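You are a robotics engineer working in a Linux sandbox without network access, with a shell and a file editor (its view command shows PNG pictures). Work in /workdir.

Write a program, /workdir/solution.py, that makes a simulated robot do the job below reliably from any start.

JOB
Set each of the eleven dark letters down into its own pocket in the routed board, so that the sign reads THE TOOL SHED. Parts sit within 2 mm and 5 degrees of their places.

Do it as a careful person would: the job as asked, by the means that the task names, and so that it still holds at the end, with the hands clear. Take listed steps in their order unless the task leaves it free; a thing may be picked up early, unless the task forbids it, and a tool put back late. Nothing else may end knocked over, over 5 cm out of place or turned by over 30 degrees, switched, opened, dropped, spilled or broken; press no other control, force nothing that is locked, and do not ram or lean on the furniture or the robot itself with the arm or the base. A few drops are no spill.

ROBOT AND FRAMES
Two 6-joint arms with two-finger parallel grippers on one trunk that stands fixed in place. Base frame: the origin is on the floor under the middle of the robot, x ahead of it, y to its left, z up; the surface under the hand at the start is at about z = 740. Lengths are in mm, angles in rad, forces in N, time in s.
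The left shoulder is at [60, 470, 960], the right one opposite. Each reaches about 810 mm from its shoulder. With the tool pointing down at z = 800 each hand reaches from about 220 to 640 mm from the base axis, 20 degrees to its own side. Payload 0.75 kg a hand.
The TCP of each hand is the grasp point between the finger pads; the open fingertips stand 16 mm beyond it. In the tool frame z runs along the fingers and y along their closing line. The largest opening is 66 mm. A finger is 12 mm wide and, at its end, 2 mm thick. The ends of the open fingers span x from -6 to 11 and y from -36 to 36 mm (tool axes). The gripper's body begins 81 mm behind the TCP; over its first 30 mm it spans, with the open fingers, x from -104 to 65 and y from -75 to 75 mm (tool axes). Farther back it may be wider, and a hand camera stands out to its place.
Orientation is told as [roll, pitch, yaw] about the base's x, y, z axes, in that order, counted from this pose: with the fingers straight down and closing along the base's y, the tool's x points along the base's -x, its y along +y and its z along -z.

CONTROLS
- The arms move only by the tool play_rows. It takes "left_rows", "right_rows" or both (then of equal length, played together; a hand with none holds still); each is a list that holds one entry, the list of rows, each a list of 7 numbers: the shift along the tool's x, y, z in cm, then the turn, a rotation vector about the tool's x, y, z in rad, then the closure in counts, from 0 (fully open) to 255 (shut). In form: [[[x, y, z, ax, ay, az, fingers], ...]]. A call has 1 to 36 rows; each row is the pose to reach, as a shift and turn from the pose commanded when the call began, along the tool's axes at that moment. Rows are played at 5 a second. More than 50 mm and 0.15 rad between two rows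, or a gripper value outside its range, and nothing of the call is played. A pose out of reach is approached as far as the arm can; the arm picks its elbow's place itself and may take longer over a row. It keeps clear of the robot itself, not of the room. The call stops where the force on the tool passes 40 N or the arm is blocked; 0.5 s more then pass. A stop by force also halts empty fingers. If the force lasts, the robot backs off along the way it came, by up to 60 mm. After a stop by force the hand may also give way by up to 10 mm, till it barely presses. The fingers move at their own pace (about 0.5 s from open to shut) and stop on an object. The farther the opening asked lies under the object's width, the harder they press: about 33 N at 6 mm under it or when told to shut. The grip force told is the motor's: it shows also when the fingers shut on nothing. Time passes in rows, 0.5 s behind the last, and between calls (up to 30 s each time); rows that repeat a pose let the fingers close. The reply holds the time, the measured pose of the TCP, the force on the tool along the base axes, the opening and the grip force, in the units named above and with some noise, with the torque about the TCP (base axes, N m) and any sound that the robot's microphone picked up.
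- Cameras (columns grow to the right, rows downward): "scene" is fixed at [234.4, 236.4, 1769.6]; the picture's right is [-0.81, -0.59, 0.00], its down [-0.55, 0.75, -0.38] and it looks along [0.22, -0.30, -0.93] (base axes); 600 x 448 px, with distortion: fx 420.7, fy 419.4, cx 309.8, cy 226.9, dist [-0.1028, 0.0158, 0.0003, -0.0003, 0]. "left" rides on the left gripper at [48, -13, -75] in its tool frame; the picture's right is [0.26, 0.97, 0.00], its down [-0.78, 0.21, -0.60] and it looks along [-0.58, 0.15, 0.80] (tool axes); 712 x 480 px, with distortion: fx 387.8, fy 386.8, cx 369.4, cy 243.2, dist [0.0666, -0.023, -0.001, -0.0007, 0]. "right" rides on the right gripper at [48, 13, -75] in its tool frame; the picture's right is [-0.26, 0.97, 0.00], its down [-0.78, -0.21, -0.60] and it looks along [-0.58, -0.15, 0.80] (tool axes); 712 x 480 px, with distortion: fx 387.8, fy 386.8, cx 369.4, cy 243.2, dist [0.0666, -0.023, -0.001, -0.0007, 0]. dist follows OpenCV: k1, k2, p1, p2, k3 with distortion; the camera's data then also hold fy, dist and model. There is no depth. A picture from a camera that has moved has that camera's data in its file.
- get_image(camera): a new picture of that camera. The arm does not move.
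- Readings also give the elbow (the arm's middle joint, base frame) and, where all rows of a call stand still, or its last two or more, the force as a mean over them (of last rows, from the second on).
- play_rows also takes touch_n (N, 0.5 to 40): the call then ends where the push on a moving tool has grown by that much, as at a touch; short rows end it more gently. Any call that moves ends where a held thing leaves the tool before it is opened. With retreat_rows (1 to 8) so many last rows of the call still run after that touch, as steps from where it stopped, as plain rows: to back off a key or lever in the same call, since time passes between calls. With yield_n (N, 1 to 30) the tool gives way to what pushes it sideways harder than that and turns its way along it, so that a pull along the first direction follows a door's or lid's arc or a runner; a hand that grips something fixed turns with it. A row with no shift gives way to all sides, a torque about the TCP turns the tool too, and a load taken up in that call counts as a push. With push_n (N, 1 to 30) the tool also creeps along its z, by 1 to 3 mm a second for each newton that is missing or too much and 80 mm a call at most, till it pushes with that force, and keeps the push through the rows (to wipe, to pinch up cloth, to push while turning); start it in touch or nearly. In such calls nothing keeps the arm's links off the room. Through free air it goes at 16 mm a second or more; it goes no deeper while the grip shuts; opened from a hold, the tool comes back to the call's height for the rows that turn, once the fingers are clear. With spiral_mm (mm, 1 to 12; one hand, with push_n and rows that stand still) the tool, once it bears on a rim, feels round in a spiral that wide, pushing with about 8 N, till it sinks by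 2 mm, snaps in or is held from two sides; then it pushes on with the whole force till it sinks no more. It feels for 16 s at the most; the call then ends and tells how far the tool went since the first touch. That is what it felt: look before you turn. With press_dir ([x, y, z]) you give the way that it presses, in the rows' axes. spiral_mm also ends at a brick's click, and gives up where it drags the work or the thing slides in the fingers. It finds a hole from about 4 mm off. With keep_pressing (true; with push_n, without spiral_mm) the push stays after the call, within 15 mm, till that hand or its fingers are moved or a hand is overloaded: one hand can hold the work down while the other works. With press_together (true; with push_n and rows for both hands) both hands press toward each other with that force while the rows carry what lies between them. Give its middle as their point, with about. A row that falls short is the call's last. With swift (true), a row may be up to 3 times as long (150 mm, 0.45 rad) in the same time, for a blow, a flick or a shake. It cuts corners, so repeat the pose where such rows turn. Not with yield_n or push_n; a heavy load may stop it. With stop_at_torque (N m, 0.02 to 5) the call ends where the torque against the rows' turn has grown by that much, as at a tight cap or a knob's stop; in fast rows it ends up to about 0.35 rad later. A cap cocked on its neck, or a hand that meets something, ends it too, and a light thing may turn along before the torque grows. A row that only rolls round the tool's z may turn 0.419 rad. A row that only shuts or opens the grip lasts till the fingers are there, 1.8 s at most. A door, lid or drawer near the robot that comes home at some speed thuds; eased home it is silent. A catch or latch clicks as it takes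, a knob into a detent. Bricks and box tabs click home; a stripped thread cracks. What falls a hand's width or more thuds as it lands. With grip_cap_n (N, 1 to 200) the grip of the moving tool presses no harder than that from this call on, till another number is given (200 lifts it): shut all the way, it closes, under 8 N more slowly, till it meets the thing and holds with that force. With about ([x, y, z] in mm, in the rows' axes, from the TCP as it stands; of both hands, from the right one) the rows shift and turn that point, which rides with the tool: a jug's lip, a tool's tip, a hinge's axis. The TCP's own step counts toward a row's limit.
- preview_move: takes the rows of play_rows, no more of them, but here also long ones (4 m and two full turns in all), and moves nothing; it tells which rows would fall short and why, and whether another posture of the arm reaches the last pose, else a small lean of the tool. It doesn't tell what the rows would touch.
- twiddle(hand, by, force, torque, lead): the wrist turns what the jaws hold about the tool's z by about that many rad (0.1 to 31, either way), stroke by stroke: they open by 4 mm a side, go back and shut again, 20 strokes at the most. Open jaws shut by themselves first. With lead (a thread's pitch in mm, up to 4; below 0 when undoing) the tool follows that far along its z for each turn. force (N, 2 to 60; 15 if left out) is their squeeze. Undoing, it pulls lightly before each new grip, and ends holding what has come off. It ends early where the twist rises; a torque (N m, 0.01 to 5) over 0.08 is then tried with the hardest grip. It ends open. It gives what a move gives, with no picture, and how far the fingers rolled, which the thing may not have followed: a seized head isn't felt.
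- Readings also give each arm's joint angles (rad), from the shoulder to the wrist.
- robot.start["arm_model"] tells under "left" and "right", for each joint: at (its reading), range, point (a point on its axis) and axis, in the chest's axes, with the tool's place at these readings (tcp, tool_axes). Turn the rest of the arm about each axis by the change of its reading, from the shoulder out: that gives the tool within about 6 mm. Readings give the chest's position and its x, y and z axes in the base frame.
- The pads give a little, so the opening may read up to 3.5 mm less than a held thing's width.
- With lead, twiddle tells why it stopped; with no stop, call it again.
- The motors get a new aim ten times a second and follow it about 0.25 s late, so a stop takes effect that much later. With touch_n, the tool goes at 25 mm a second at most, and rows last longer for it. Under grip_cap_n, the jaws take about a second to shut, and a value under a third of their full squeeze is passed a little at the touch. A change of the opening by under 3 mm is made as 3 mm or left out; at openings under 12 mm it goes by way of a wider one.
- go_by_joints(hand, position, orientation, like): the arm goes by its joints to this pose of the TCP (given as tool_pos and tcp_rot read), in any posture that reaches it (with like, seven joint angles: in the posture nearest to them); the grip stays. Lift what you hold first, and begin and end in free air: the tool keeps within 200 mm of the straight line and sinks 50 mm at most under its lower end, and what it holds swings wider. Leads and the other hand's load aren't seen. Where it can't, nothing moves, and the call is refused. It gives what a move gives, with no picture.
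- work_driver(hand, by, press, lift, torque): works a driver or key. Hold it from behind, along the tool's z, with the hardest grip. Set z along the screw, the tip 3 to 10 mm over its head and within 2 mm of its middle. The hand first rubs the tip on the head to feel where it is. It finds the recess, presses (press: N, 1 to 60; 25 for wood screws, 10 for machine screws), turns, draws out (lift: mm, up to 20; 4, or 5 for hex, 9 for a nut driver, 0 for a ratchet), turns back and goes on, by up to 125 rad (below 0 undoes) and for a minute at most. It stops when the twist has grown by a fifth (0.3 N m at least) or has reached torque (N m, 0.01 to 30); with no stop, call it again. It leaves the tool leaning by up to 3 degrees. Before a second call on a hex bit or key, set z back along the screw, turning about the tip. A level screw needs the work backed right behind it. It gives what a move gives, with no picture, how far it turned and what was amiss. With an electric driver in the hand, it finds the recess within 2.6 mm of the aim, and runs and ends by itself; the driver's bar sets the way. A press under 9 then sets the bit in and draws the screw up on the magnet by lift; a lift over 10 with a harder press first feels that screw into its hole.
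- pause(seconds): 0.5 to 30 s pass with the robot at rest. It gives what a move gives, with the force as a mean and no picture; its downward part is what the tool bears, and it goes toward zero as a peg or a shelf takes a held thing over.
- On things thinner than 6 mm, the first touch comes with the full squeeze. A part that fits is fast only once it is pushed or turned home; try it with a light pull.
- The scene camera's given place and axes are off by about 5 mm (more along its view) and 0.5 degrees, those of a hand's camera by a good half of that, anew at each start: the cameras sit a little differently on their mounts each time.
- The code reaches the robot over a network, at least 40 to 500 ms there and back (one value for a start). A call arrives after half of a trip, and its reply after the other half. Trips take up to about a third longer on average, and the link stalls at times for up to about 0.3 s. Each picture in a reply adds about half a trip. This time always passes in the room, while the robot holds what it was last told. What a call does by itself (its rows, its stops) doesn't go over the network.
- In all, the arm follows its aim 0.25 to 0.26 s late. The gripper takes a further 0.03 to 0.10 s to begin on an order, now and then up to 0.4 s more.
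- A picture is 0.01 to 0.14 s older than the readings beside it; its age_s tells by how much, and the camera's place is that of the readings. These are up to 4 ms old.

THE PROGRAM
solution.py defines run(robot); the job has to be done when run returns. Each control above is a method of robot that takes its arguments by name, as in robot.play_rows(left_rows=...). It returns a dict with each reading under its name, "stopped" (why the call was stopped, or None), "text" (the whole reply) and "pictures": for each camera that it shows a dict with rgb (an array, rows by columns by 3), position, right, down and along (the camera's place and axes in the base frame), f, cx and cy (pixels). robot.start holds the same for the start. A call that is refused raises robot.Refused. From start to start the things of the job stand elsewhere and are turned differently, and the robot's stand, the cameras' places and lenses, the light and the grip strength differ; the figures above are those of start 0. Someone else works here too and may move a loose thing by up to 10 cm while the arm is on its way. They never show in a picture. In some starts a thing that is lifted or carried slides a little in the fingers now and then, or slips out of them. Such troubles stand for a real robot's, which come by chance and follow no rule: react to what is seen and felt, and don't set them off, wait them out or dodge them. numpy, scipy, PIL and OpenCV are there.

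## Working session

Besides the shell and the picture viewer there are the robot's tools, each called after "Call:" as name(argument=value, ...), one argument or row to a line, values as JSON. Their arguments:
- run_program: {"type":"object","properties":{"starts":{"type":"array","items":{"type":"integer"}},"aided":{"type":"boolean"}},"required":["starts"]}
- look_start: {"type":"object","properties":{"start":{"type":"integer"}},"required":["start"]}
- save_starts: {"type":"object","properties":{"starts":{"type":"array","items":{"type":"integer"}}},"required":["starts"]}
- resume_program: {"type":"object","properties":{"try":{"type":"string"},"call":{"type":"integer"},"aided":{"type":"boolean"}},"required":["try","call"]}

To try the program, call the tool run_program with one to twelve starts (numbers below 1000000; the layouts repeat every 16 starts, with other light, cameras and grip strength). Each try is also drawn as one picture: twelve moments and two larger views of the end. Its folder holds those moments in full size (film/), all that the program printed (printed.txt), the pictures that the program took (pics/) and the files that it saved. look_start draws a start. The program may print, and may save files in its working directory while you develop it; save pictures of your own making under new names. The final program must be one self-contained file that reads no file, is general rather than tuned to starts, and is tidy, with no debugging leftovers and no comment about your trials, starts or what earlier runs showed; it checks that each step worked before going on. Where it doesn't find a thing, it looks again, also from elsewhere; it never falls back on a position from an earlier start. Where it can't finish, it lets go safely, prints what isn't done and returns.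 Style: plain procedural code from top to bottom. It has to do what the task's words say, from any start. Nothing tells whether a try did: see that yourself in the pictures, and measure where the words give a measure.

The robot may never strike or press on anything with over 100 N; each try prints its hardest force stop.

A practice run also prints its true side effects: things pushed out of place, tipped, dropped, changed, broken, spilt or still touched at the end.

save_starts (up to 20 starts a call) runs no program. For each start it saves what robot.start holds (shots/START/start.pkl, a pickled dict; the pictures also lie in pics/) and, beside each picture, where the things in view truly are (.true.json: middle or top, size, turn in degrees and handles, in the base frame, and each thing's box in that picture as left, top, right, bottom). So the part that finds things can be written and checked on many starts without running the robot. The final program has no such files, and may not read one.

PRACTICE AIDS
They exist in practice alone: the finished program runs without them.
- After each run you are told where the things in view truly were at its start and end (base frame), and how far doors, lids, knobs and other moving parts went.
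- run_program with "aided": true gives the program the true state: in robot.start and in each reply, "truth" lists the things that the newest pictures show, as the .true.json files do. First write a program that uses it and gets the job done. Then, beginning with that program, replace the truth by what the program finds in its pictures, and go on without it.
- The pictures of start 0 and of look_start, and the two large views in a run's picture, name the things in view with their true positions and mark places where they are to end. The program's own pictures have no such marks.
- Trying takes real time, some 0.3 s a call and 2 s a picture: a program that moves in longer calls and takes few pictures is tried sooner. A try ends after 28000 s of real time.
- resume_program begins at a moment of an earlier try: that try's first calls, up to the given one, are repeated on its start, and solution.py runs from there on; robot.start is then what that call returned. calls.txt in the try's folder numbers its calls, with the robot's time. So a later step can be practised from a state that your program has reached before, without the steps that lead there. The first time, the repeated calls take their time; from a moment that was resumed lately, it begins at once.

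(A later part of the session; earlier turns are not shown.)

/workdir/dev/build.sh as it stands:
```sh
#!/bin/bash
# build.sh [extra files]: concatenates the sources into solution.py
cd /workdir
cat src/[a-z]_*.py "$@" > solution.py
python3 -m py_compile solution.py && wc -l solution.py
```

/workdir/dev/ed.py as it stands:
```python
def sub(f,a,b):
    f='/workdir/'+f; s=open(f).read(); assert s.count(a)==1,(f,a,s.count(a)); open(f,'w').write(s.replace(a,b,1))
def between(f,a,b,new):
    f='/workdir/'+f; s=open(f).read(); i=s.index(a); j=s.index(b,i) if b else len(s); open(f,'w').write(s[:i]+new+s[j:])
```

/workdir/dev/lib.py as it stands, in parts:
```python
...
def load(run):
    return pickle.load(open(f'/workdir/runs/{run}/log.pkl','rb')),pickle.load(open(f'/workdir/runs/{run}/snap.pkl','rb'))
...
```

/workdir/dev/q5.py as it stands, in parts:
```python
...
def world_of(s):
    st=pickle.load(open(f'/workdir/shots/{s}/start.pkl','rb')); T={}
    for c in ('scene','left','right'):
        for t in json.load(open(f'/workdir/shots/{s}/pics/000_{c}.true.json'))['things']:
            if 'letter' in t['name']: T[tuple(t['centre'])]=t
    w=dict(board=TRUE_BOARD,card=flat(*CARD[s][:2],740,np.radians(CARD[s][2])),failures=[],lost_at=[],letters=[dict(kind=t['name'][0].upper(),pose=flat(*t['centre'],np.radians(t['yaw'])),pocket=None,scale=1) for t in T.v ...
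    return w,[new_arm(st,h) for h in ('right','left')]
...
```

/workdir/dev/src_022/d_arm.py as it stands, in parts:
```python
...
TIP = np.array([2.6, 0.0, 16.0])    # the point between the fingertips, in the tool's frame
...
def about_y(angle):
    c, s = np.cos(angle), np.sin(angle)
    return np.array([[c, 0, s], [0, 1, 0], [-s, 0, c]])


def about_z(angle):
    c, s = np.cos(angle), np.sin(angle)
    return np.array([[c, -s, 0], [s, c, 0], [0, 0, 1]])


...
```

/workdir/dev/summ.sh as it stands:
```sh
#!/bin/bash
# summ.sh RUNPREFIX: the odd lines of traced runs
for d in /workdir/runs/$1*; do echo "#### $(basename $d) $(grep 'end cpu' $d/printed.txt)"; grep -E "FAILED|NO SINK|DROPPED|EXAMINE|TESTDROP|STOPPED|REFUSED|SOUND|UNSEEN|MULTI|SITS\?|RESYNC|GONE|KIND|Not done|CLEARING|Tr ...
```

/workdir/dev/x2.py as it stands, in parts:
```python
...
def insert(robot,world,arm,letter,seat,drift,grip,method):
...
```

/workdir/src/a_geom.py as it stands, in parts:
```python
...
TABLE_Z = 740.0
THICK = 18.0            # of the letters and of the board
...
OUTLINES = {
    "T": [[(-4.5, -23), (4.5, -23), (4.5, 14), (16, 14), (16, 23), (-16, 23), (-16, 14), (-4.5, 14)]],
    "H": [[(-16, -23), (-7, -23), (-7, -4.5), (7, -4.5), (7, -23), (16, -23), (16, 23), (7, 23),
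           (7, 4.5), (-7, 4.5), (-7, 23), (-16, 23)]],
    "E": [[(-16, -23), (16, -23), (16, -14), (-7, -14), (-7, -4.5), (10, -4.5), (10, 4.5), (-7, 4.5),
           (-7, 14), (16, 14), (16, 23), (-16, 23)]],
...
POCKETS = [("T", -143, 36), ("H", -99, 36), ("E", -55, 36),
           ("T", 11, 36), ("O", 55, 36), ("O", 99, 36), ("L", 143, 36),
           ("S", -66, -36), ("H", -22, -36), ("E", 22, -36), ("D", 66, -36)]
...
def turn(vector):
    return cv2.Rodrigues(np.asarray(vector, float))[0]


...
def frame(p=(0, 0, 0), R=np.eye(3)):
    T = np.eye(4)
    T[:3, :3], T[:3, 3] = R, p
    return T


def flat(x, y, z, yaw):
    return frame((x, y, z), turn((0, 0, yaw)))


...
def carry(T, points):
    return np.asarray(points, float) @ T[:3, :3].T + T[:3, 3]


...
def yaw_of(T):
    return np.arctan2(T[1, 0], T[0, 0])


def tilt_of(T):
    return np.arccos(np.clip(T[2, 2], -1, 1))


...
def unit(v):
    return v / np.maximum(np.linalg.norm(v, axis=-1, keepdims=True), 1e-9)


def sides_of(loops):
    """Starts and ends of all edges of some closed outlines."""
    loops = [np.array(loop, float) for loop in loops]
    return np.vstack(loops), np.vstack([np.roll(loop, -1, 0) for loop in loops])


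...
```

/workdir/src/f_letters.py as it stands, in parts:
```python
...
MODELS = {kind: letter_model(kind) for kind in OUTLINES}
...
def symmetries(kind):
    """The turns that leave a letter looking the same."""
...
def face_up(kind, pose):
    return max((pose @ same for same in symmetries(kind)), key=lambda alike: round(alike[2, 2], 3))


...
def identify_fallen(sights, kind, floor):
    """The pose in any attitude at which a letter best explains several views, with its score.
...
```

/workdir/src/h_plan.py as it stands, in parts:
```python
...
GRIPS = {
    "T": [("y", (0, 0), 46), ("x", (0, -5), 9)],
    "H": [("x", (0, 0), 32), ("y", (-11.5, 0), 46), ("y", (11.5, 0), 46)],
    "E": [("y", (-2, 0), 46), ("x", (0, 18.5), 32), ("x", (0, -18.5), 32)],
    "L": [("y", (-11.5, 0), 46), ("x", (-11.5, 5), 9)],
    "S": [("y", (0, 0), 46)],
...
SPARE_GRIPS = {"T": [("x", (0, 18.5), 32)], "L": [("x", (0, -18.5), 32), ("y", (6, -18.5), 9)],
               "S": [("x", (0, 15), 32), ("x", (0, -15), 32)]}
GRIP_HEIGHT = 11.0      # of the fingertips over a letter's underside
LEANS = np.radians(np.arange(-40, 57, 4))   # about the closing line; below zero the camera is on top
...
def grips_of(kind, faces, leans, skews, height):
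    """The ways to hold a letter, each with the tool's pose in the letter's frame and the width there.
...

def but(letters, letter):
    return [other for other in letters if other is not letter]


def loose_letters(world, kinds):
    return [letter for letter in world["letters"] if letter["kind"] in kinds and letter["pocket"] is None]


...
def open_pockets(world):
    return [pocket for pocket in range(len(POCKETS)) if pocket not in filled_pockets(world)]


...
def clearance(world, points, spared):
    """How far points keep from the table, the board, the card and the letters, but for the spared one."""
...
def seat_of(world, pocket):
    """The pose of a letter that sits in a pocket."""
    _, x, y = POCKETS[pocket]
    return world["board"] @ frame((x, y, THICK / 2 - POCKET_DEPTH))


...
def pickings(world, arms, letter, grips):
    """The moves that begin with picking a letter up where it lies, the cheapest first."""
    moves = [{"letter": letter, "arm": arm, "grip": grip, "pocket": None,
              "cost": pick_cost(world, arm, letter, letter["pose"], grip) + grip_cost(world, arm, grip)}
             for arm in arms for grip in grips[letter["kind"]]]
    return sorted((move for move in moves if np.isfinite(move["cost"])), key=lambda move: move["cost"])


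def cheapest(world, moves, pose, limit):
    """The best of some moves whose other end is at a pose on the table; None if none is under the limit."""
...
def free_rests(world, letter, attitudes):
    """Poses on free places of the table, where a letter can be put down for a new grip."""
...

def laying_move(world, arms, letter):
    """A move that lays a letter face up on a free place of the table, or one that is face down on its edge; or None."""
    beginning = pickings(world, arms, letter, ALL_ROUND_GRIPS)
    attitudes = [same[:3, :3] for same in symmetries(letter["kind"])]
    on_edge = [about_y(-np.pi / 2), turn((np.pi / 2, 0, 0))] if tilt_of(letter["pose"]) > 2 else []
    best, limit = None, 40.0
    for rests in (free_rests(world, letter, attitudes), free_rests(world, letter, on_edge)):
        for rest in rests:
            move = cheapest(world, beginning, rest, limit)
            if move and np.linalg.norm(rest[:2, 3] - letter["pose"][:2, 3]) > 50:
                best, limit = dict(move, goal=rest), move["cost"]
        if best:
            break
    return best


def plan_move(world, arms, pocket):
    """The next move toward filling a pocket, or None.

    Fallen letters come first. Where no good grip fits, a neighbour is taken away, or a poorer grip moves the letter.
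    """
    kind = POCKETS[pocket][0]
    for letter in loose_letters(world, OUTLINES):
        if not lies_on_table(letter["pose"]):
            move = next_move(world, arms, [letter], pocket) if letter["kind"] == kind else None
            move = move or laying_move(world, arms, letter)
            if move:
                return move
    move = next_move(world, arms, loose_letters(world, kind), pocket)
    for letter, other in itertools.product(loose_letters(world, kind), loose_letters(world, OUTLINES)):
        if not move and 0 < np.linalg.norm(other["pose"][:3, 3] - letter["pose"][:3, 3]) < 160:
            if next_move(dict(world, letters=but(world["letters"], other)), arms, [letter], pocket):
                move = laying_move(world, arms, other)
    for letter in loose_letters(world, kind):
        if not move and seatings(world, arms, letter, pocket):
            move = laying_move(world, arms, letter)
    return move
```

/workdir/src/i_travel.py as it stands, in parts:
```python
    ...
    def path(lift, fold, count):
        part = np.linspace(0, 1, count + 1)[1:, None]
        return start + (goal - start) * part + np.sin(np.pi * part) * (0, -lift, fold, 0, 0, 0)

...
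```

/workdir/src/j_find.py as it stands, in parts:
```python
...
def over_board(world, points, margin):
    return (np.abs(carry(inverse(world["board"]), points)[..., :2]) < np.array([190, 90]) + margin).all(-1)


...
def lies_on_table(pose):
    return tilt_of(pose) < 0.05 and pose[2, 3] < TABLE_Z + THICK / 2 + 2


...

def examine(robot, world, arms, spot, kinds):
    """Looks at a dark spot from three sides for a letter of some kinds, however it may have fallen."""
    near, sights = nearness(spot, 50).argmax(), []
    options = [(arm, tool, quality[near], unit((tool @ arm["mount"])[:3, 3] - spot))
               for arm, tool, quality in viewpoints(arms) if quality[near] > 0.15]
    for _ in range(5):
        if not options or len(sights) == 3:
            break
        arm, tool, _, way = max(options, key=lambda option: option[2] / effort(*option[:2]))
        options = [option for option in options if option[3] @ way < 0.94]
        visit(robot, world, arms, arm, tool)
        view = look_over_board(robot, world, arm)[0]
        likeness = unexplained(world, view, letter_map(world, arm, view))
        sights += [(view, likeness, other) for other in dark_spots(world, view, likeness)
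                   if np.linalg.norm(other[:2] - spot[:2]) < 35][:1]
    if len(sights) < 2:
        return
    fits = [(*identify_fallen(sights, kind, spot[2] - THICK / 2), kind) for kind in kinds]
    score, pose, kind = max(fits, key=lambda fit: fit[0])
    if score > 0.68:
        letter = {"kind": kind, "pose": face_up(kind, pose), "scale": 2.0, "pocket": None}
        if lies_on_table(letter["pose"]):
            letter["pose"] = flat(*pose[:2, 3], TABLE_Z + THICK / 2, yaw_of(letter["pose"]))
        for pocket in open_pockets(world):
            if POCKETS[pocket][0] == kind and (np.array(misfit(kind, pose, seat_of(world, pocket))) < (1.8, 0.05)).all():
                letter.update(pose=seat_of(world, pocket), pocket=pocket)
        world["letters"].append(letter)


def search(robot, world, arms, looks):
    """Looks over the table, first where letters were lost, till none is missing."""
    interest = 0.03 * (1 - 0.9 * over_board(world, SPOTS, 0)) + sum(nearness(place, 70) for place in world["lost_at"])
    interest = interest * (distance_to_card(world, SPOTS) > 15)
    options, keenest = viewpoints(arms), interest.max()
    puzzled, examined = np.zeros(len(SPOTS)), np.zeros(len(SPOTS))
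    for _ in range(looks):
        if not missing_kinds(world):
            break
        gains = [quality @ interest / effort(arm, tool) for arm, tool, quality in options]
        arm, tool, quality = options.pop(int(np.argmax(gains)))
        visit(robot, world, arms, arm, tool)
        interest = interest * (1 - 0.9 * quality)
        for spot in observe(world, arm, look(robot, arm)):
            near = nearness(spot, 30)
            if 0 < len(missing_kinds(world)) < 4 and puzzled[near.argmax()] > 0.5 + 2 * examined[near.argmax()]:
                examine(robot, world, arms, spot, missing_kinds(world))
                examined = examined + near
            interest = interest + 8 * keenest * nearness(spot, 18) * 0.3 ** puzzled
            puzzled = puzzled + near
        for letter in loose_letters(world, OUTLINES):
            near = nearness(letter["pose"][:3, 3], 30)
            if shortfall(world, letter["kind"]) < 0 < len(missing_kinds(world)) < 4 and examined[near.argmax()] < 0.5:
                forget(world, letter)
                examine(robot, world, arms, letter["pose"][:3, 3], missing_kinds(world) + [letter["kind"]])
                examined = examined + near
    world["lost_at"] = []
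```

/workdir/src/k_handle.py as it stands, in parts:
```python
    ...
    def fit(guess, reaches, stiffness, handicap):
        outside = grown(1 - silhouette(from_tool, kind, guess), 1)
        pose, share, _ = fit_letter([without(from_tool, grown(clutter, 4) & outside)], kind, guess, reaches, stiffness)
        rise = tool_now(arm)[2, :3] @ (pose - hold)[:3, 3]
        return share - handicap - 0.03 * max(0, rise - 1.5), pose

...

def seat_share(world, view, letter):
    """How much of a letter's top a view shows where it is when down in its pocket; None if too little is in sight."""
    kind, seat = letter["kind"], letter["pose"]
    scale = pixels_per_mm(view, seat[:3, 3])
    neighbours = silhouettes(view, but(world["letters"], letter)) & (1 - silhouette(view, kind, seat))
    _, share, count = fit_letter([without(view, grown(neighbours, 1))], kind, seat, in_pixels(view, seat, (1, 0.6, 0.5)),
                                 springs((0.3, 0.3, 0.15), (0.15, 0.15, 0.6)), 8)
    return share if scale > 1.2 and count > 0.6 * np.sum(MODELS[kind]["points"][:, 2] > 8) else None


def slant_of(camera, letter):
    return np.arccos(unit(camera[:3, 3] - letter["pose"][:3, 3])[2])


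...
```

Call:
run_program(
  starts=[31,37,39,40],
  aided=true,
)

```text
start 31: the program ran to its end; ended at 808 s after 387 calls; force stops 0; side effects: none; picture: runs/023_start31/film.png
truly, at the start (base frame, mm): t-shaped letter middle [486.0, -279.0, 749.0], turned -97.0 degrees; h-shaped letter middle [413.0, 269.0, 749.0], turned -104.0 degrees; e-shaped letter middle [418.0, -360.0, 749.0], turned -2.0 degrees; t-shaped letter middle [558.0, 334.0, 749.0], turned -161.0 degrees; o-shaped letter middle [647.0, 290.0, 749.0], turned -59.0 degrees; o-shaped letter middle [609.0, -357.0, 749.0], turned -107.0 degrees; l-shaped letter middle [480.0, 381.0, 749.0], turned 89.0 degrees; s-shaped letter middle [354.0, -251.0, 749.0], turned -71.0 degrees; h-shaped letter middle [498.0, -341.0, 749.0], turned -10.0 degrees; e-shaped letter middle [531.0, 263.0, 749.0], turned -107.0 degrees; d-shaped letter middle [651.0, -281.0, 749.0], turned -141.0 degrees; routed sign board middle [495.0, 0.0, 749.0], turned -90.0 degrees
truly, at the end (base frame, mm): t-shaped letter middle [530.0, -11.0, 761.0], turned -90.0 degrees; e-shaped letter middle [458.0, -23.0, 761.0], turned -90.0 degrees; o-shaped letter middle [530.0, -100.0, 761.0], turned 90.0 degrees; o-shaped letter middle [530.0, -56.0, 761.0], turned -90.0 degrees; l-shaped letter middle [531.0, -144.0, 761.0], turned -90.0 degrees; s-shaped letter middle [377.0, -91.0, 756.0], turned -76.0 degrees; h-shaped letter middle [458.0, 21.0, 761.0], turned 90.0 degrees; d-shaped letter middle [458.0, -67.0, 761.0], turned -90.0 degrees; radio module middle [463.0, 537.0, 758.0], turned -90.0 degrees; motor driver middle [463.0, 582.0, 760.0], turned -90.0 degrees; motor driver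 middle [517.0, 537.0, 760.0], turned -90.0 degrees; motor driver middle [517.0, 582.0, 760.0], turned -90.0 degrees; motor driver middle [463.0, 627.0, 760.0], turned -90.0 degrees; terminal block middle [517.0, 627.0, 759.0], turned -90.0 degrees

start 37: the program ran to its end; ended at 787 s after 388 calls; force stops 0; side effects: none; picture: runs/023_start37/film.png
truly, at the start (base frame, mm): t-shaped letter middle [507.0, -319.0, 749.0], turned -70.0 degrees; h-shaped letter middle [444.0, 279.0, 749.0], turned -85.0 degrees; e-shaped letter middle [369.0, -334.0, 749.0], turned -10.0 degrees; t-shaped letter middle [614.0, 321.0, 749.0], turned 168.0 degrees; o-shaped letter middle [684.0, 280.0, 749.0], turned -40.0 degrees; o-shaped letter middle [760.0, -297.0, 749.0], turned -101.0 degrees; l-shaped letter middle [386.0, 337.0, 749.0], turned 99.0 degrees; s-shaped letter middle [330.0, -153.0, 749.0], turned -18.0 degrees; h-shaped letter middle [582.0, -365.0, 749.0], turned 38.0 degrees; e-shaped letter middle [540.0, 257.0, 749.0], turned -110.0 degrees; d-shaped letter middle [671.0, -285.0, 749.0], turned 176.0 degrees; routed sign board middle [495.0, 0.0, 749.0], turned -90.0 degrees
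truly, at the end (base frame, mm): t-shaped letter middle [531.0, -11.0, 761.0], turned -90.0 degrees; h-shaped letter middle [530.0, 100.0, 761.0], turned 90.0 degrees; e-shaped letter middle [459.0, -22.0, 761.0], turned -90.0 degrees; t-shaped letter middle [530.0, 143.0, 761.0], turned -90.0 degrees; o-shaped letter middle [531.0, -55.0, 761.0], turned -90.0 degrees; o-shaped letter middle [530.0, -99.0, 761.0], turned -90.0 degrees; l-shaped letter middle [531.0, -142.0, 761.0], turned -90.0 degrees; s-shaped letter middle [458.0, 66.0, 761.0], turned 90.0 degrees; h-shaped letter middle [459.0, 22.0, 761.0], turned 90.0 degrees; e-shaped letter middle [531.0, 55.0, 761.0], turned -91.0 degrees; d-shaped letter middle [459.0, -65.0, 761.0], turned -90.0 degrees; radio module middle [463.0, 537.0, 758.0], turned -90.0 degrees; motor driver middle [517.0, 537.0, 760.0], turned -90.0 degrees; motor driver middle [517.0, 582.0, 760.0], turned -90.0 degrees

start 39: the program ran to its end; ended at 883 s after 437 calls; force stops 0; side effects: none; picture: runs/023_start39/film.png
truly, at the start (base frame, mm): t-shaped letter middle [576.0, -287.0, 749.0], turned -93.0 degrees; h-shaped letter middle [372.0, 253.0, 749.0], turned -74.0 degrees; e-shaped letter middle [439.0, -370.0, 749.0], turned -10.0 degrees; t-shaped letter middle [558.0, 360.0, 749.0], turned -171.0 degrees; o-shaped letter middle [640.0, 300.0, 749.0], turned -51.0 degrees; o-shaped letter middle [750.0, -306.0, 749.0], turned -92.0 degrees; l-shaped letter middle [453.0, 279.0, 749.0], turned 95.0 degrees; s-shaped letter middle [410.0, -285.0, 749.0], turned -56.0 degrees; h-shaped letter middle [596.0, -382.0, 749.0], turned -2.0 degrees; e-shaped letter middle [564.0, 258.0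, 749.0], turned -87.0 degrees; d-shaped letter middle [647.0, -283.0, 749.0], turned -164.0 degrees; routed sign board middle [495.0, 0.0, 749.0], turned -90.0 degrees
truly, at the end (base frame, mm): t-shaped letter middle [531.0, -12.0, 761.0], turned 90.0 degrees; h-shaped letter middle [531.0, 99.0, 761.0], turned 90.0 degrees; t-shaped letter middle [531.0, 142.0, 761.0], turned -90.0 degrees; o-shaped letter middle [530.0, -56.0, 761.0], turned 90.0 degrees; o-shaped letter middle [530.0, -100.0, 761.0], turned 90.0 degrees; s-shaped letter middle [459.0, 66.0, 761.0], turned 90.0 degrees; e-shaped letter middle [531.0, 55.0, 761.0], turned -90.0 degrees

start 40: the program ran to its end; ended at 727 s after 362 calls; force stops 0; side effects: none; picture: runs/023_start40/film.png
truly, at the start (base frame, mm): t-shaped letter middle [556.0, -262.0, 749.0], turned -97.0 degrees; h-shaped letter middle [474.0, 275.0, 749.0], turned -68.0 degrees; e-shaped letter middle [335.0, -224.0, 749.0], turned -14.0 degrees; t-shaped letter middle [435.0, 375.0, 749.0], turned 169.0 degrees; o-shaped letter middle [625.0, 271.0, 749.0], turned -90.0 degrees; o-shaped letter middle [708.0, -347.0, 749.0], turned -58.0 degrees; l-shaped letter middle [342.0, 274.0, 749.0], turned 52.0 degrees; s-shaped letter middle [466.0, -278.0, 749.0], turned -63.0 degrees; h-shaped letter middle [631.0, -350.0, 749.0], turned 33.0 degrees; e-shaped letter middle [545.0, 257.0, 749.0], turned -116.0 degrees; d-shaped letter middle [637.0, -264.0, 749.0], turned -152.0 degrees; routed sign board middle [495.0, 0.0, 749.0], turned -90.0 degrees
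truly, at the end (base frame, mm): t-shaped letter middle [531.0, -11.0, 761.0], turned -90.0 degrees; e-shaped letter middle [459.0, -23.0, 761.0], turned -90.0 degrees; t-shaped letter middle [530.0, 142.0, 761.0], turned -90.0 degrees; o-shaped letter middle [530.0, -100.0, 761.0], turned -90.0 degrees; o-shaped letter middle [531.0, -56.0, 761.0], turned -90.0 degrees; l-shaped letter middle [530.0, -144.0, 761.0], turned -90.0 degrees; e-shaped letter middle [531.0, 54.0, 761.0], turned -90.0 degrees; d-shaped letter middle [458.0, -67.0, 761.0], turned -90.0 degrees; radio module middle [463.0, 537.0, 758.0], turned -90.0 degrees; motor driver middle [463.0, 582.0, 760.0], turned -90.0 degrees; motor driver middle [517.0, 537.0, 760.0], turned -90.0 degrees; motor driver middle [517.0, 582.0, 760.0], turned -90.0 degrees; motor driver middle [463.0, 627.0, 760.0], turned -90.0 degrees; terminal block middle [517.0, 627.0, 759.0], turned -90.0 degrees
```

```bash
cd /workdir && dev/summ.sh 023 190 | grep -v "drift\|^\[[0-9 s]*\] hold"; grep -A14 "TESTDROP S" runs/023_start31/printed.txt | cut -c1-220
```

```text
#### 023_start31 [387 808s] end cpu 78
[100 183s] TESTDROP H (457.4 215.8 807.5 y25 t7.4) ([463.0, 228.0, 749.0], -148.0, 0) gap 0.0
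[100 183s] DROPPED H (459.8 212.6 823.5 y114 t174.6)
[141 276s] obs GONE T(482.4 -288.2 749.1 y-97 t0.0) 
[141 276s] PICK FAILED gap 65.9 grip 0.0
[155 303s] TESTDROP T (533.3 -74.3 811.7 y-90 t0.6) ([542.0, -66.0, 767.0], -88.0, 2) gap 0.0
[155 303s] DROPPED T (533.5 -81.9 826.8 y-90 t148.7)
[165 322s] EXAMINE [548 -72] ['T3:0.79'] ('T', '(537.1 -74.7 766.4 y-89 t2.8)', None, 'TRUE t d[0.1 0.4 0.6] y-88.0 t2')
[252 514s] TESTDROP L (451.1 -91.0 838.1 y-90 t1.4) ([457.0, -83.0, 767.0], -87.0, 0) gap 0.0
[252 514s] DROPPED L (451.1 -87.4 854.1 y91 t163.3)
[262 538s] EXAMINE [443 -84] ['L3:0.89'] ('L', '(452.8 -91.5 767.3 y-87 t1.1)', None, 'TRUE l d[-0.5 0.2 -0.3] y-87.0 t0')
[287 589s] TESTDROP S (366.1 -152.7 802.2 y44 t29.1) ([377.0, -91.0, 756.0], -76.0, 90) gap 0.0
[287 589s] DROPPED S (368.4 -147.5 819.4 y-141 t170.4)
[297 607s] EXAMINE [368 -96] ['S3:1.07'] ('S', '(373.0 -99.5 756.1 y-75 t90.0)', None, 'TRUE s d[-0.7 0.1 -0.1] y-76.0 t90')
[297 607s] == pocket 7 S None 2.5s
[308 640s] TESTDROP H (498.2 -159.0 823.4 y-25 t32.3) ([496.0, -149.0, 773.0], 180.0, 30) gap 0.0
[308 640s] DROPPED H (498.0 -157.9 840.7 y-113 t170.6)
[318 663s] EXAMINE [ 485 -159] ['H3:0.88'] ('H', '(492.0 -157.4 773.1 y-180 t30.1)', None, 'TRUE h d[-0.8 0. -0.1] y180.0 t30')
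[347 718s] TESTDROP E (465.5 -200.7 834.5 y-50 t5.9) ([510.0, -266.0, 749.0], 11.0, 180) gap 0.0
[347 718s] DROPPED E (467.4 -202.1 852.5 y130 t174.0)
[382 792s] == pocket 7 S None 2.9s
[384 798s] == pocket 7 S None 3.0s
Not done: the S in pocket 8 of 11.
#### 023_start37 [388 786s] end cpu 72
[71 134s] TESTDROP T (547.9 169.1 805.2 y-112 t0.2) ([550.0, 184.0, 767.0], -130.0, 0) gap 0.0
[71 134s] DROPPED T (549.9 172.0 825.0 y-111 t179.5)
[83 157s] EXAMINE [557 165] ['T3:0.98'] ('T', '(546.5 175.8 766.8 y-130 t0.8)', None, 'TRUE t d[ 0.4 -0.4 0.2] y-130.0 t0')
[124 242s] TESTDROP E (528.5 44.3 808.0 y-90 t0.2) ([531.0, 55.0, 761.0], -91.0, 0) gap 0.0
[124 242s] DROPPED E (530.8 52.3 823.3 y-90 t155.8)
[134 263s] EXAMINE [527 54] ['E3:0.73'] ('E', '(527.9 46.3 761.0 y-90 t0.0)', 2, 'TRUE e d[0. 0. 0.] y-91.0 t0')
[168 342s] obs GONE O(333.0 -80.0 749.0 y90 t0.0) 
[168 342s] PICK FAILED gap 53.3 grip 0.0
[183 367s] TESTDROP O (500.4 -49.4 810.8 y89 t0.6) ([507.0, -36.0, 767.0], -104.0, 0) gap 0.0
[183 367s] DROPPED O (493.7 -48.5 825.3 y-1 t163.5)
[193 386s] EXAMINE [512 -48] ['O3:0.92'] ('O', '(504.0 -45.1 766.8 y-105 t0.5)', None, 'TRUE o d[-0.1 0.4 0.2] y-104.0 t0')
[214 436s] HOLD UNSEEN ['0.30/114', '0.31/116'] MULTI 0.57 [0. 0. 0.] [0. 0. 0.] TRUE o d[ 0. -1.3 1.1] y12.0 t0
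[262 526s] TESTDROP L (527.4 -152.0 785.3 y-90 t0.3) ([531.0, -143.0, 761.0], -90.0, 0) gap 0.0
[262 526s] DROPPED L (526.6 -147.9 797.0 y90 t167.8)
[272 549s] EXAMINE [ 518 -144] ['L3:0.80'] ('L', '(527.9 -151.7 761.0 y-90 t0.0)', 6, 'TRUE l d[ 0. -0. 0.] y-90.0 t0')
[283 573s] TESTDROP S (373.3 -100.1 821.9 y141 t6.1) ([370.0, -99.0, 749.0], 50.0, 0) gap 0.0
[283 573s] DROPPED S (380.0 -103.0 838.9 y141 t158.3)
[326 651s] TESTDROP H (559.8 -170.9 808.9 y63 t0.1) ([556.0, -160.0, 767.0], 62.0, 0) gap 0.0
[326 651s] DROPPED H (552.4 -166.4 824.7 y-26 t156.0)
[336 671s] EXAMINE [ 551 -168] ['H3:0.95'] ('H', '(553.1 -169.2 766.7 y-118 t0.5)', None, 'TRUE h d[-0.2 0.6 0.3] y62.0 t0')
#### 023_start39 [437 883s] end cpu 104
[75 135s] TESTDROP T (536.5 141.2 809.2 y-90 t0.4) ([531.0, 143.0, 761.0], -89.0, 0) gap 0.0
[75 135s] DROPPED T (536.4 144.5 826.5 y-90 t175.6)
[85 156s] EXAMINE [548 141] ['T3:0.67'] nothing
[95 185s] EXAMINE [548 141] ['T3:0.67'] nothing
[105 211s] EXAMINE [545 141] ['T3:0.77'] ('T', '(536.8 140.2 760.9 y-89 t4.7)', None, 'TRUE t d[0.2 0.7 0.1] y-89.0 t0')
[107 225s] obs GONE T(536.8 140.2 760.9 y-89 t4.7) 
[107 225s] PICK FAILED gap 65.9 grip 0.1
[117 244s] EXAMINE [548 141] ['T3:0.67'] nothing
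[127 273s] EXAMINE [548 141] ['T3:0.68'] nothing
[137 299s] EXAMINE [545 141] ['T3:0.75'] ('T', '(536.8 140.2 761.0 y-89 t4.7)', None, 'TRUE t d[0.2 0.6 0. ] y-89.0 t0')
[171 368s] obs +E(550.1 339.3 748.8 y-85 t0.2) s2.5 TRUE e d[0.9 0.5 0.2] y-85.0 t0; GONE E(570.1 256.6 748.6 y-87 t0.4) 
[171 368s] PICK FAILED gap 65.7 grip 0.1
[183 389s] SOUND heard: thud
[186 392s] TESTDROP E (564.2 232.2 839.7 y-86 t1.2) ([558.0, 232.0, 749.0], -99.0, 0) gap 0.0
[186 392s] DROPPED E (563.7 238.2 856.8 y93 t158.6)
[218 450s] TESTDROP T (586.8 -170.6 810.5 y-92 t1.0) ([638.0, -165.0, 749.0], -95.0, 180) gap 0.0
[218 450s] DROPPED T (588.5 -180.0 822.3 y89 t148.8)
[275 566s] TESTDROP O (538.2 -58.3 787.2 y-90 t0.2) ([539.0, -54.0, 767.0], 86.0, 0) gap 0.0
[275 566s] DROPPED O (530.8 -60.6 799.8 y-1 t159.3)
[285 586s] EXAMINE [554 -54] ['O3:0.97'] ('O', '(544.7 -55.9 766.9 y85 t0.5)', None, 'TRUE o d[ 0.3 -0.3 0.1] y86.0 t0')
[315 641s] TESTDROP O (593.7 -212.0 815.4 y88 t7.6) ([509.0, -256.0, 749.0], 104.0, 0) gap 0.0
[315 641s] DROPPED O (581.0 -211.5 828.0 y1 t146.8)
[360 723s] TESTDROP L (536.8 -145.6 810.1 y-90 t0.2) ([531.0, -144.0, 761.0], -90.0, 0) gap 0.0
[360 723s] DROPPED L (538.3 -140.9 825.2 y90 t163.9)
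[370 740s] EXAMINE [ 527 -138] ['L3:0.74'] ('L', '(537.0 -145.2 761.0 y-90 t0.0)', 6, 'TRUE l d[ 0. -1. 0.] y-90.0 t0')
#### 023_start40 [362 727s] end cpu 70
[74 138s] TESTDROP T (528.9 141.4 800.1 y-90 t0.5) ([531.0, 143.0, 761.0], -90.0, 0) gap 0.0
[74 138s] DROPPED T (528.0 146.0 812.5 y-90 t171.6)
[84 162s] EXAMINE [542 141] ['T3:0.85'] ('T', '(529.5 141.4 761.0 y-90 t0.0)', 0, 'TRUE t d[ 0. -0. 0.] y-90.0 t0')
[115 226s] TESTDROP E (541.0 175.1 835.6 y-105 t2.1) ([545.0, 181.0, 767.0], -99.0, 0) gap 0.0
[115 226s] DROPPED E (545.8 184.9 851.8 y-106 t157.3)
[125 246s] EXAMINE [539 183] ['E3:0.97'] ('E', '(544.3 179.2 766.6 y-100 t0.6)', None, 'TRUE e d[-0.8 0.2 0.4] y-99.0 t0')
[170 335s] TESTDROP O (543.4 -124.9 813.8 y34 t23.7) ([537.0, -86.0, 767.0], -162.0, 0) gap 0.0
[170 335s] DROPPED O (536.2 -122.5 828.9 y-59 t157.8)
[180 354s] EXAMINE [539 -90] ['O3:0.87'] ('O', '(535.5 -88.1 766.8 y-162 t0.7)', None, 'TRUE o d[-0.1 0.5 0.2] y-162.0 t0')
[225 453s] TESTDROP O (393.2 -26.6 804.0 y86 t24.3) ([330.0, -8.0, 749.0], -88.0, 180) gap 0.0
[225 453s] DROPPED O (395.0 -31.7 821.8 y176 t167.1)
[282 559s] TESTDROP S (488.9 -181.4 823.4 y109 t4.7) ([503.0, -205.0, 757.0], -93.0, 46) gap 0.0
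[282 559s] DROPPED S (494.2 -189.0 840.0 y109 t152.6)
[292 579s] EXAMINE [ 509 -207] ['S3:1.03'] ('S', '(501.9 -206.3 757.2 y-93 t46.1)', None, 'TRUE s d[-0.4 -0.4 -0.2] y-93.0 t46')
[333 662s] TESTDROP E (456.8 -21.7 788.7 y-90 t0.4) ([459.0, -23.0, 761.0], -90.0, 0) gap 0.0
[333 662s] DROPPED E (456.9 -28.4 803.1 y90 t162.3)
[343 683s] EXAMINE [461 -18] ['E3:0.75'] ('E', '(457.5 -23.6 761.0 y-90 t0.0)', 9, 'TRUE e d[ 0. -1. 0.] y-90.0 t0')
[287 589s] TESTDROP S (366.1 -152.7 802.2 y44 t29.1) ([377.0, -91.0, 756.0], -76.0, 90) gap 0.0
[287 589s]   DROPPED S (368.4 -147.5 819.4 y-141 t170.4)
[289 593s]   observe right (360.8 -179.8 880.8 y-100 t152.2) 0.2s  puzzles [[374, -93]]
[291 598s]   observe right (421.2 -118.4 879.8 y150 t152.0) 0.2s  puzzles [[368, -96]]
[297 607s]   EXAMINE [368 -96] ['S3:1.07'] ('S', '(373.0 -99.5 756.1 y-75 t90.0)', None, 'TRUE s d[-0.7  0.1 -0.1] y-76.0 t90')
[297 607s] == pocket 7 S None 2.5s
[297 607s] == pocket 8 H ('H', 'right', '(493.1 -349.1 748.3 y170 t0.3)', ((0, 0), 90), 32, 'lean 24', 'cost 2.5', 'direct') 0.5s
[299 625s]   observe right (491.3 -357.2 794.1 y80 t156.1) 0.0s  puzzles []
[301 628s]   pinch off [-0.22 -0.81 -1.48] [ 0.11  0.26 -0.34]
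[302 630s]   picked gap 30.8 grip 32.6
[303 630s]   hold ['0.78/119', '0.78/119']  [-0.15 -0.23  0.16] [-0.11  0.54  0.03] TRUE h d[-1.2  0.   0.3] y-10.0 t0
[308 640s] TESTDROP H (498.2 -159.0 823.4 y-25 t32.3) ([496.0, -149.0, 773.0], 180.0, 30) gap 0.0
[308 640s]   DROPPED H (498.0 -157.9 840.7 y-113 t170.6)
[310 645s]   observe right (481.0 -119.5 878.7 y150 t151.8) 0.0s  puzzles [[488, -162]]
[312 651s]   observe right (480.4 -180.7 880.2 y-100 t151.6) 0.0s  puzzles [[485, -159]]
```

```bash
cd /workdir && grep -B6 -A4 "GONE O(333" runs/023_start37/printed.txt | cut -c1-220; grep -A5 "GONE T(482" runs/023_start31/printed.txt | cut -c1-220; python3 - <<'E'
import sys,re; sys.path.insert(0,'dev')
from ed import sub,between
between('src/h_plan.py','SKEWS =','def but(','''def face_grips(kind):
    """The ways to hold a letter by its two faces, on any of its strokes and from any side."""
    starts, ends = sides_of(OUTLINES[kind][:1])
    strokes = (starts + ends) / 2 + 4.5 * unit(ends - starts)[:, ::-1] * (-1, 1)
    grips = []
    for (x, y), way, roll in itertools.product(strokes, np.radians(np.arange(0, 360, 15)), (-1, 1)):
        R = about_z(way) @ turn((roll * np.pi / 2, 0, 0))
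        grips.append({"tool": frame((x, y, 0) - R @ (TIP - (0, 0, 4)), R), "width": THICK, "name": (kind, (x, y), roll),
                      "cost": 2 + np.hypot(x, y) / 20})
    return grips


SKEWS = list(itertools.product((0, -9, 9), (0, -10, 10)))
SQUARE_GRIPS = {kind: grips_of(kind, faces, LEANS, [(0, 0)], GRIP_HEIGHT) for kind, faces in GRIPS.items()}
SKEW_GRIPS = {kind: grips_of(kind, faces, LEANS, SKEWS, GRIP_HEIGHT) for kind, faces in GRIPS.items()}
ALL_ROUND_GRIPS = {kind: grips_of(kind, faces + SPARE_GRIPS.get(kind, []), np.radians(np.arange(0, 360, 5)),
                                  [(0, 0), (0, -10), (0, 10)], THICK / 2) + face_grips(kind)
                   for kind, faces in GRIPS.items()}


''')
between('src/h_plan.py','def laying_move','def plan_move','''def laying_move(world, arms, letter):
    """A move that takes a letter to a free place of the table, or None.

    It is laid face up; where that can't be done at once, it is stood on its edge, or else put down as it lies.
    """
    beginning = pickings(world, arms, letter, ALL_ROUND_GRIPS)
    choices = [[same[:3, :3] for same in symmetries(letter["kind"])]]
    if tilt_of(letter["pose"]) > 2:
        choices.append([about_y(-np.pi / 2), turn((np.pi / 2, 0, 0))])
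    for attitudes in choices + [[letter["pose"][:3, :3]]]:
        best, limit = None, 40.0
        for rest in free_rests(world, letter, attitudes):
            move = cheapest(world, beginning, rest, limit)
            if move and np.linalg.norm(rest[:2, 3] - letter["pose"][:2, 3]) > 50:
                best, limit = dict(move, goal=rest), move["cost"]
        if best:
            return best
    return None


''')
between('src/j_find.py','''    fits = [(*identify_fallen''','def search','''    for pocket in open_pockets(world):
        letter = {"kind": POCKETS[pocket][0], "pose": seat_of(world, pocket), "scale": 2.0, "pocket": pocket}
        if letter["kind"] in kinds and np.linalg.norm(letter["pose"][:2, 3] - spot[:2]) < 35:
            if min(seat_share(world, view, letter) or 0 for view, _, _ in sights) > 0.55:
                world["letters"].append(letter)
                return
    fits = [(*identify_fallen(sights, kind, spot[2] - THICK / 2), kind) for kind in kinds]
    score, pose, kind = max(fits, key=lambda fit: fit[0])
    if score > 0.65:
        pose = face_up(kind, pose)
        if lies_on_table(pose):
            pose = flat(*pose[:2, 3], TABLE_Z + THICK / 2, yaw_of(pose))
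        world["letters"].append({"kind": kind, "pose": pose, "scale": 2.0, "pocket": None})


''')
s=open('src/k_handle.py').read(); i=s.index('def seat_share'); j=s.index('def slant_of'); f=s[i:j]; open('src/k_handle.py','w').write(s[:i]+s[j:])
sub('src/j_find.py','def examine',f+'def examine')
E
cat > dev/t5.py <<'E'
import sys; sys.path.insert(0,'dev')
from lib import *
from q5 import world_of
def chain(w,arms,l,p):
    o=[]
    for k in range(5):
        t=time.time(); m=plan_move(w,arms,p)
        if m is None: o.append('NONE'); break
        l=m['letter']; l['pose']=face_up(l['kind'],m['goal']); l['pocket']=m['pocket']
        o.append('%s%s w%d c%.0f t%.0f %.0fs'%(l['kind'],m['arm']['side'][0],m['grip']['width'],m['cost'],np.degrees(tilt_of(l['pose'])),time.time()-t))
        if m['pocket'] is not None: break
    return ' > '.join(o)
def one(n):
    rng=np.random.default_rng(n); w,arms=world_of(n%16); p=int(rng.integers(11)); k=POCKETS[p][0]
    for j in range(p+1):
        l=loose_letters(w,POCKETS[j][0])[0]; l['pose']=seat_of(w,j); l['pocket']=j if j<p else None
    name=['down','x+','x-','y+','y-'][n%5]
    R={'down':about_y(np.pi),'x+':about_y(np.pi/2),'x-':about_y(-np.pi/2),'y+':turn((-np.pi/2,0,0)),'y-':turn((np.pi/2,0,0))}[name]
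    for _ in range(300):
        R2=about_z(rng.uniform(0,6.28))@R; xy=np.array([rng.uniform(340,640),rng.uniform(-260,260)]); z=758 if over_board(w,np.r_[xy,0],-10) else 740
        l['pose']=face_up(k,frame((*xy,z-(MODELS[k]['corners']@R2[2]).min()),R2))
        if clearance(w,carry(l['pose'],MODELS[k]['corners'])+(0,0,.5),l)>0: break
    return '%s %s %s %s'%(k,name,l['pose'][:3,3].astype(int),chain(w,arms,l,p))
if __name__=='__main__':
    L,S=load('023_start31'); a=[s for s in S if s[0]=='noplan'][:2]; w=a[0][2][0]; print(chain(w,[a[0][2][1],a[1][2][1]],None,7))
    from multiprocessing import Pool
    R=Pool(2).map(one,range(60)); print(sum('NONE' in r for r in R)); print('\n'.join(r for r in R if 'NONE' in r or r.count('>')>1))
E
time python3 dev/t5.py
```

```text
[157 319s]   pinch off [ 0.63 -0.01 -0.15] [ 0.09 -0.35 -0.01]
[158 321s]   picked gap 45.5 grip 20.9
[160 326s]   hold ['0.63/156', '0.63/156']  [-0.14 -0.01  0.46] [-0.17 -0.31 -0.26] TRUE o d[0.1 0.  0.1] y-90.0 t1
[160 326s]   observe left (329.8 -68.3 792.2 y-90 t151.8) 0.0s  puzzles []
[165 334s]   set down O (333.0 -80.0 749.0 y90 t0.0)
[165 334s] == pocket 4 O ('O', 'right', '(333.0 -80.0 749.0 y90 t0.0)', ((0, 0), 270), 32, 'lean 20', 'cost 2.2', 'direct') 0.2s
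[168 342s]   observe right (340.6 -80.9 793.4 y179 t160.2) 0.4s GONE O(333.0 -80.0 749.0 y90 t0.0) puzzles []
[168 342s]   PICK FAILED gap 53.3 grip 0.0
[170 346s]   observe right (299.6 -61.0 880.1 y-180 t151.9) 0.3s +O(358.7 -17.4 749.0 y86 t0.1) s1.8 TRUE o d[ 0.2 -0.3 -0. ] y-94.0 t0 puzzles []
[170 346s] == pocket 4 O ('O', 'right', '(358.7 -17.4 749.0 y86 t0.1)', ((0, 0), 90), 32, 'lean 16', 'cost 2.5', 'direct') 0.2s
[172 353s]   observe right (352.7 -16.5 791.8 y-4 t164.0) 0.3s  puzzles []
[141 276s]   observe right (480.7 -298.3 793.3 y83 t147.9) 0.8s GONE T(482.4 -288.2 749.1 y-97 t0.0) puzzles [[443, -306]]
[141 276s]   PICK FAILED gap 65.9 grip 0.0
[143 281s]   observe right (479.9 -241.4 880.6 y150 t152.0) 0.3s +T(426.4 -302.6 748.9 y-94 t0.2) s1.7 TRUE t d[-0.2  0.3  0.1] y-94.0 t0 puzzles []
[143 281s] == pocket 3 T ('T', 'right', '(426.4 -302.6 748.9 y-94 t0.2)', ((0, 0), 180), 46, 'lean 32', 'cost 4.3', 'direct') 0.1s
[145 288s]   observe right (424.3 -307.8 793.0 y-94 t148.1) 0.4s  puzzles []
[148 293s]   pinch off [0.23 0.03 0.35] [ 0.11 -0.37  0.19]
Sr w18 c3 t90 2s > Sr w46 c9 t0 1s > Sl w46 c2 t0 0s
0
S y- [ 632 -217  763] Sr w18 c3 t90 0s > Sr w32 c9 t0 1s > Sr w46 c4 t0 0s
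S y+ [ 569 -243  763] Sr w32 c3 t90 1s > Sr w32 c3 t0 1s > Sr w46 c4 t0 0s
L x+ [541 -14 774] Lr w46 c3 t90 0s > Lr w46 c3 t0 1s > Lr w46 c2 t0 0s
L down [354 -93 749] Ll w9 c5 t90 1s > Ll w9 c6 t0 0s > Lr w46 c2 t0 0s
T x- [632 135 756] Tl w18 c5 t90 1s > Tr w46 c3 t0 1s > Tl w46 c2 t0 0s
real	0m25.825s
user	0m46.522s
sys	0m0.295s
```

```bash
cd /workdir && (cat dev/x8.py; echo "DROP_P,DROP_N,DROP_AT=0.85,11,(0.35,0.72)") > dev/x8a.py; dev/build.sh dev/trace.py dev/x8a.py; rm -f runs/0{13,14,15,16,18,21}*/log.pkl; df -h /workdir | tail -1
```

```text
1981 solution.py
/dev/vda        252G  9.1G   73G  12% /
```

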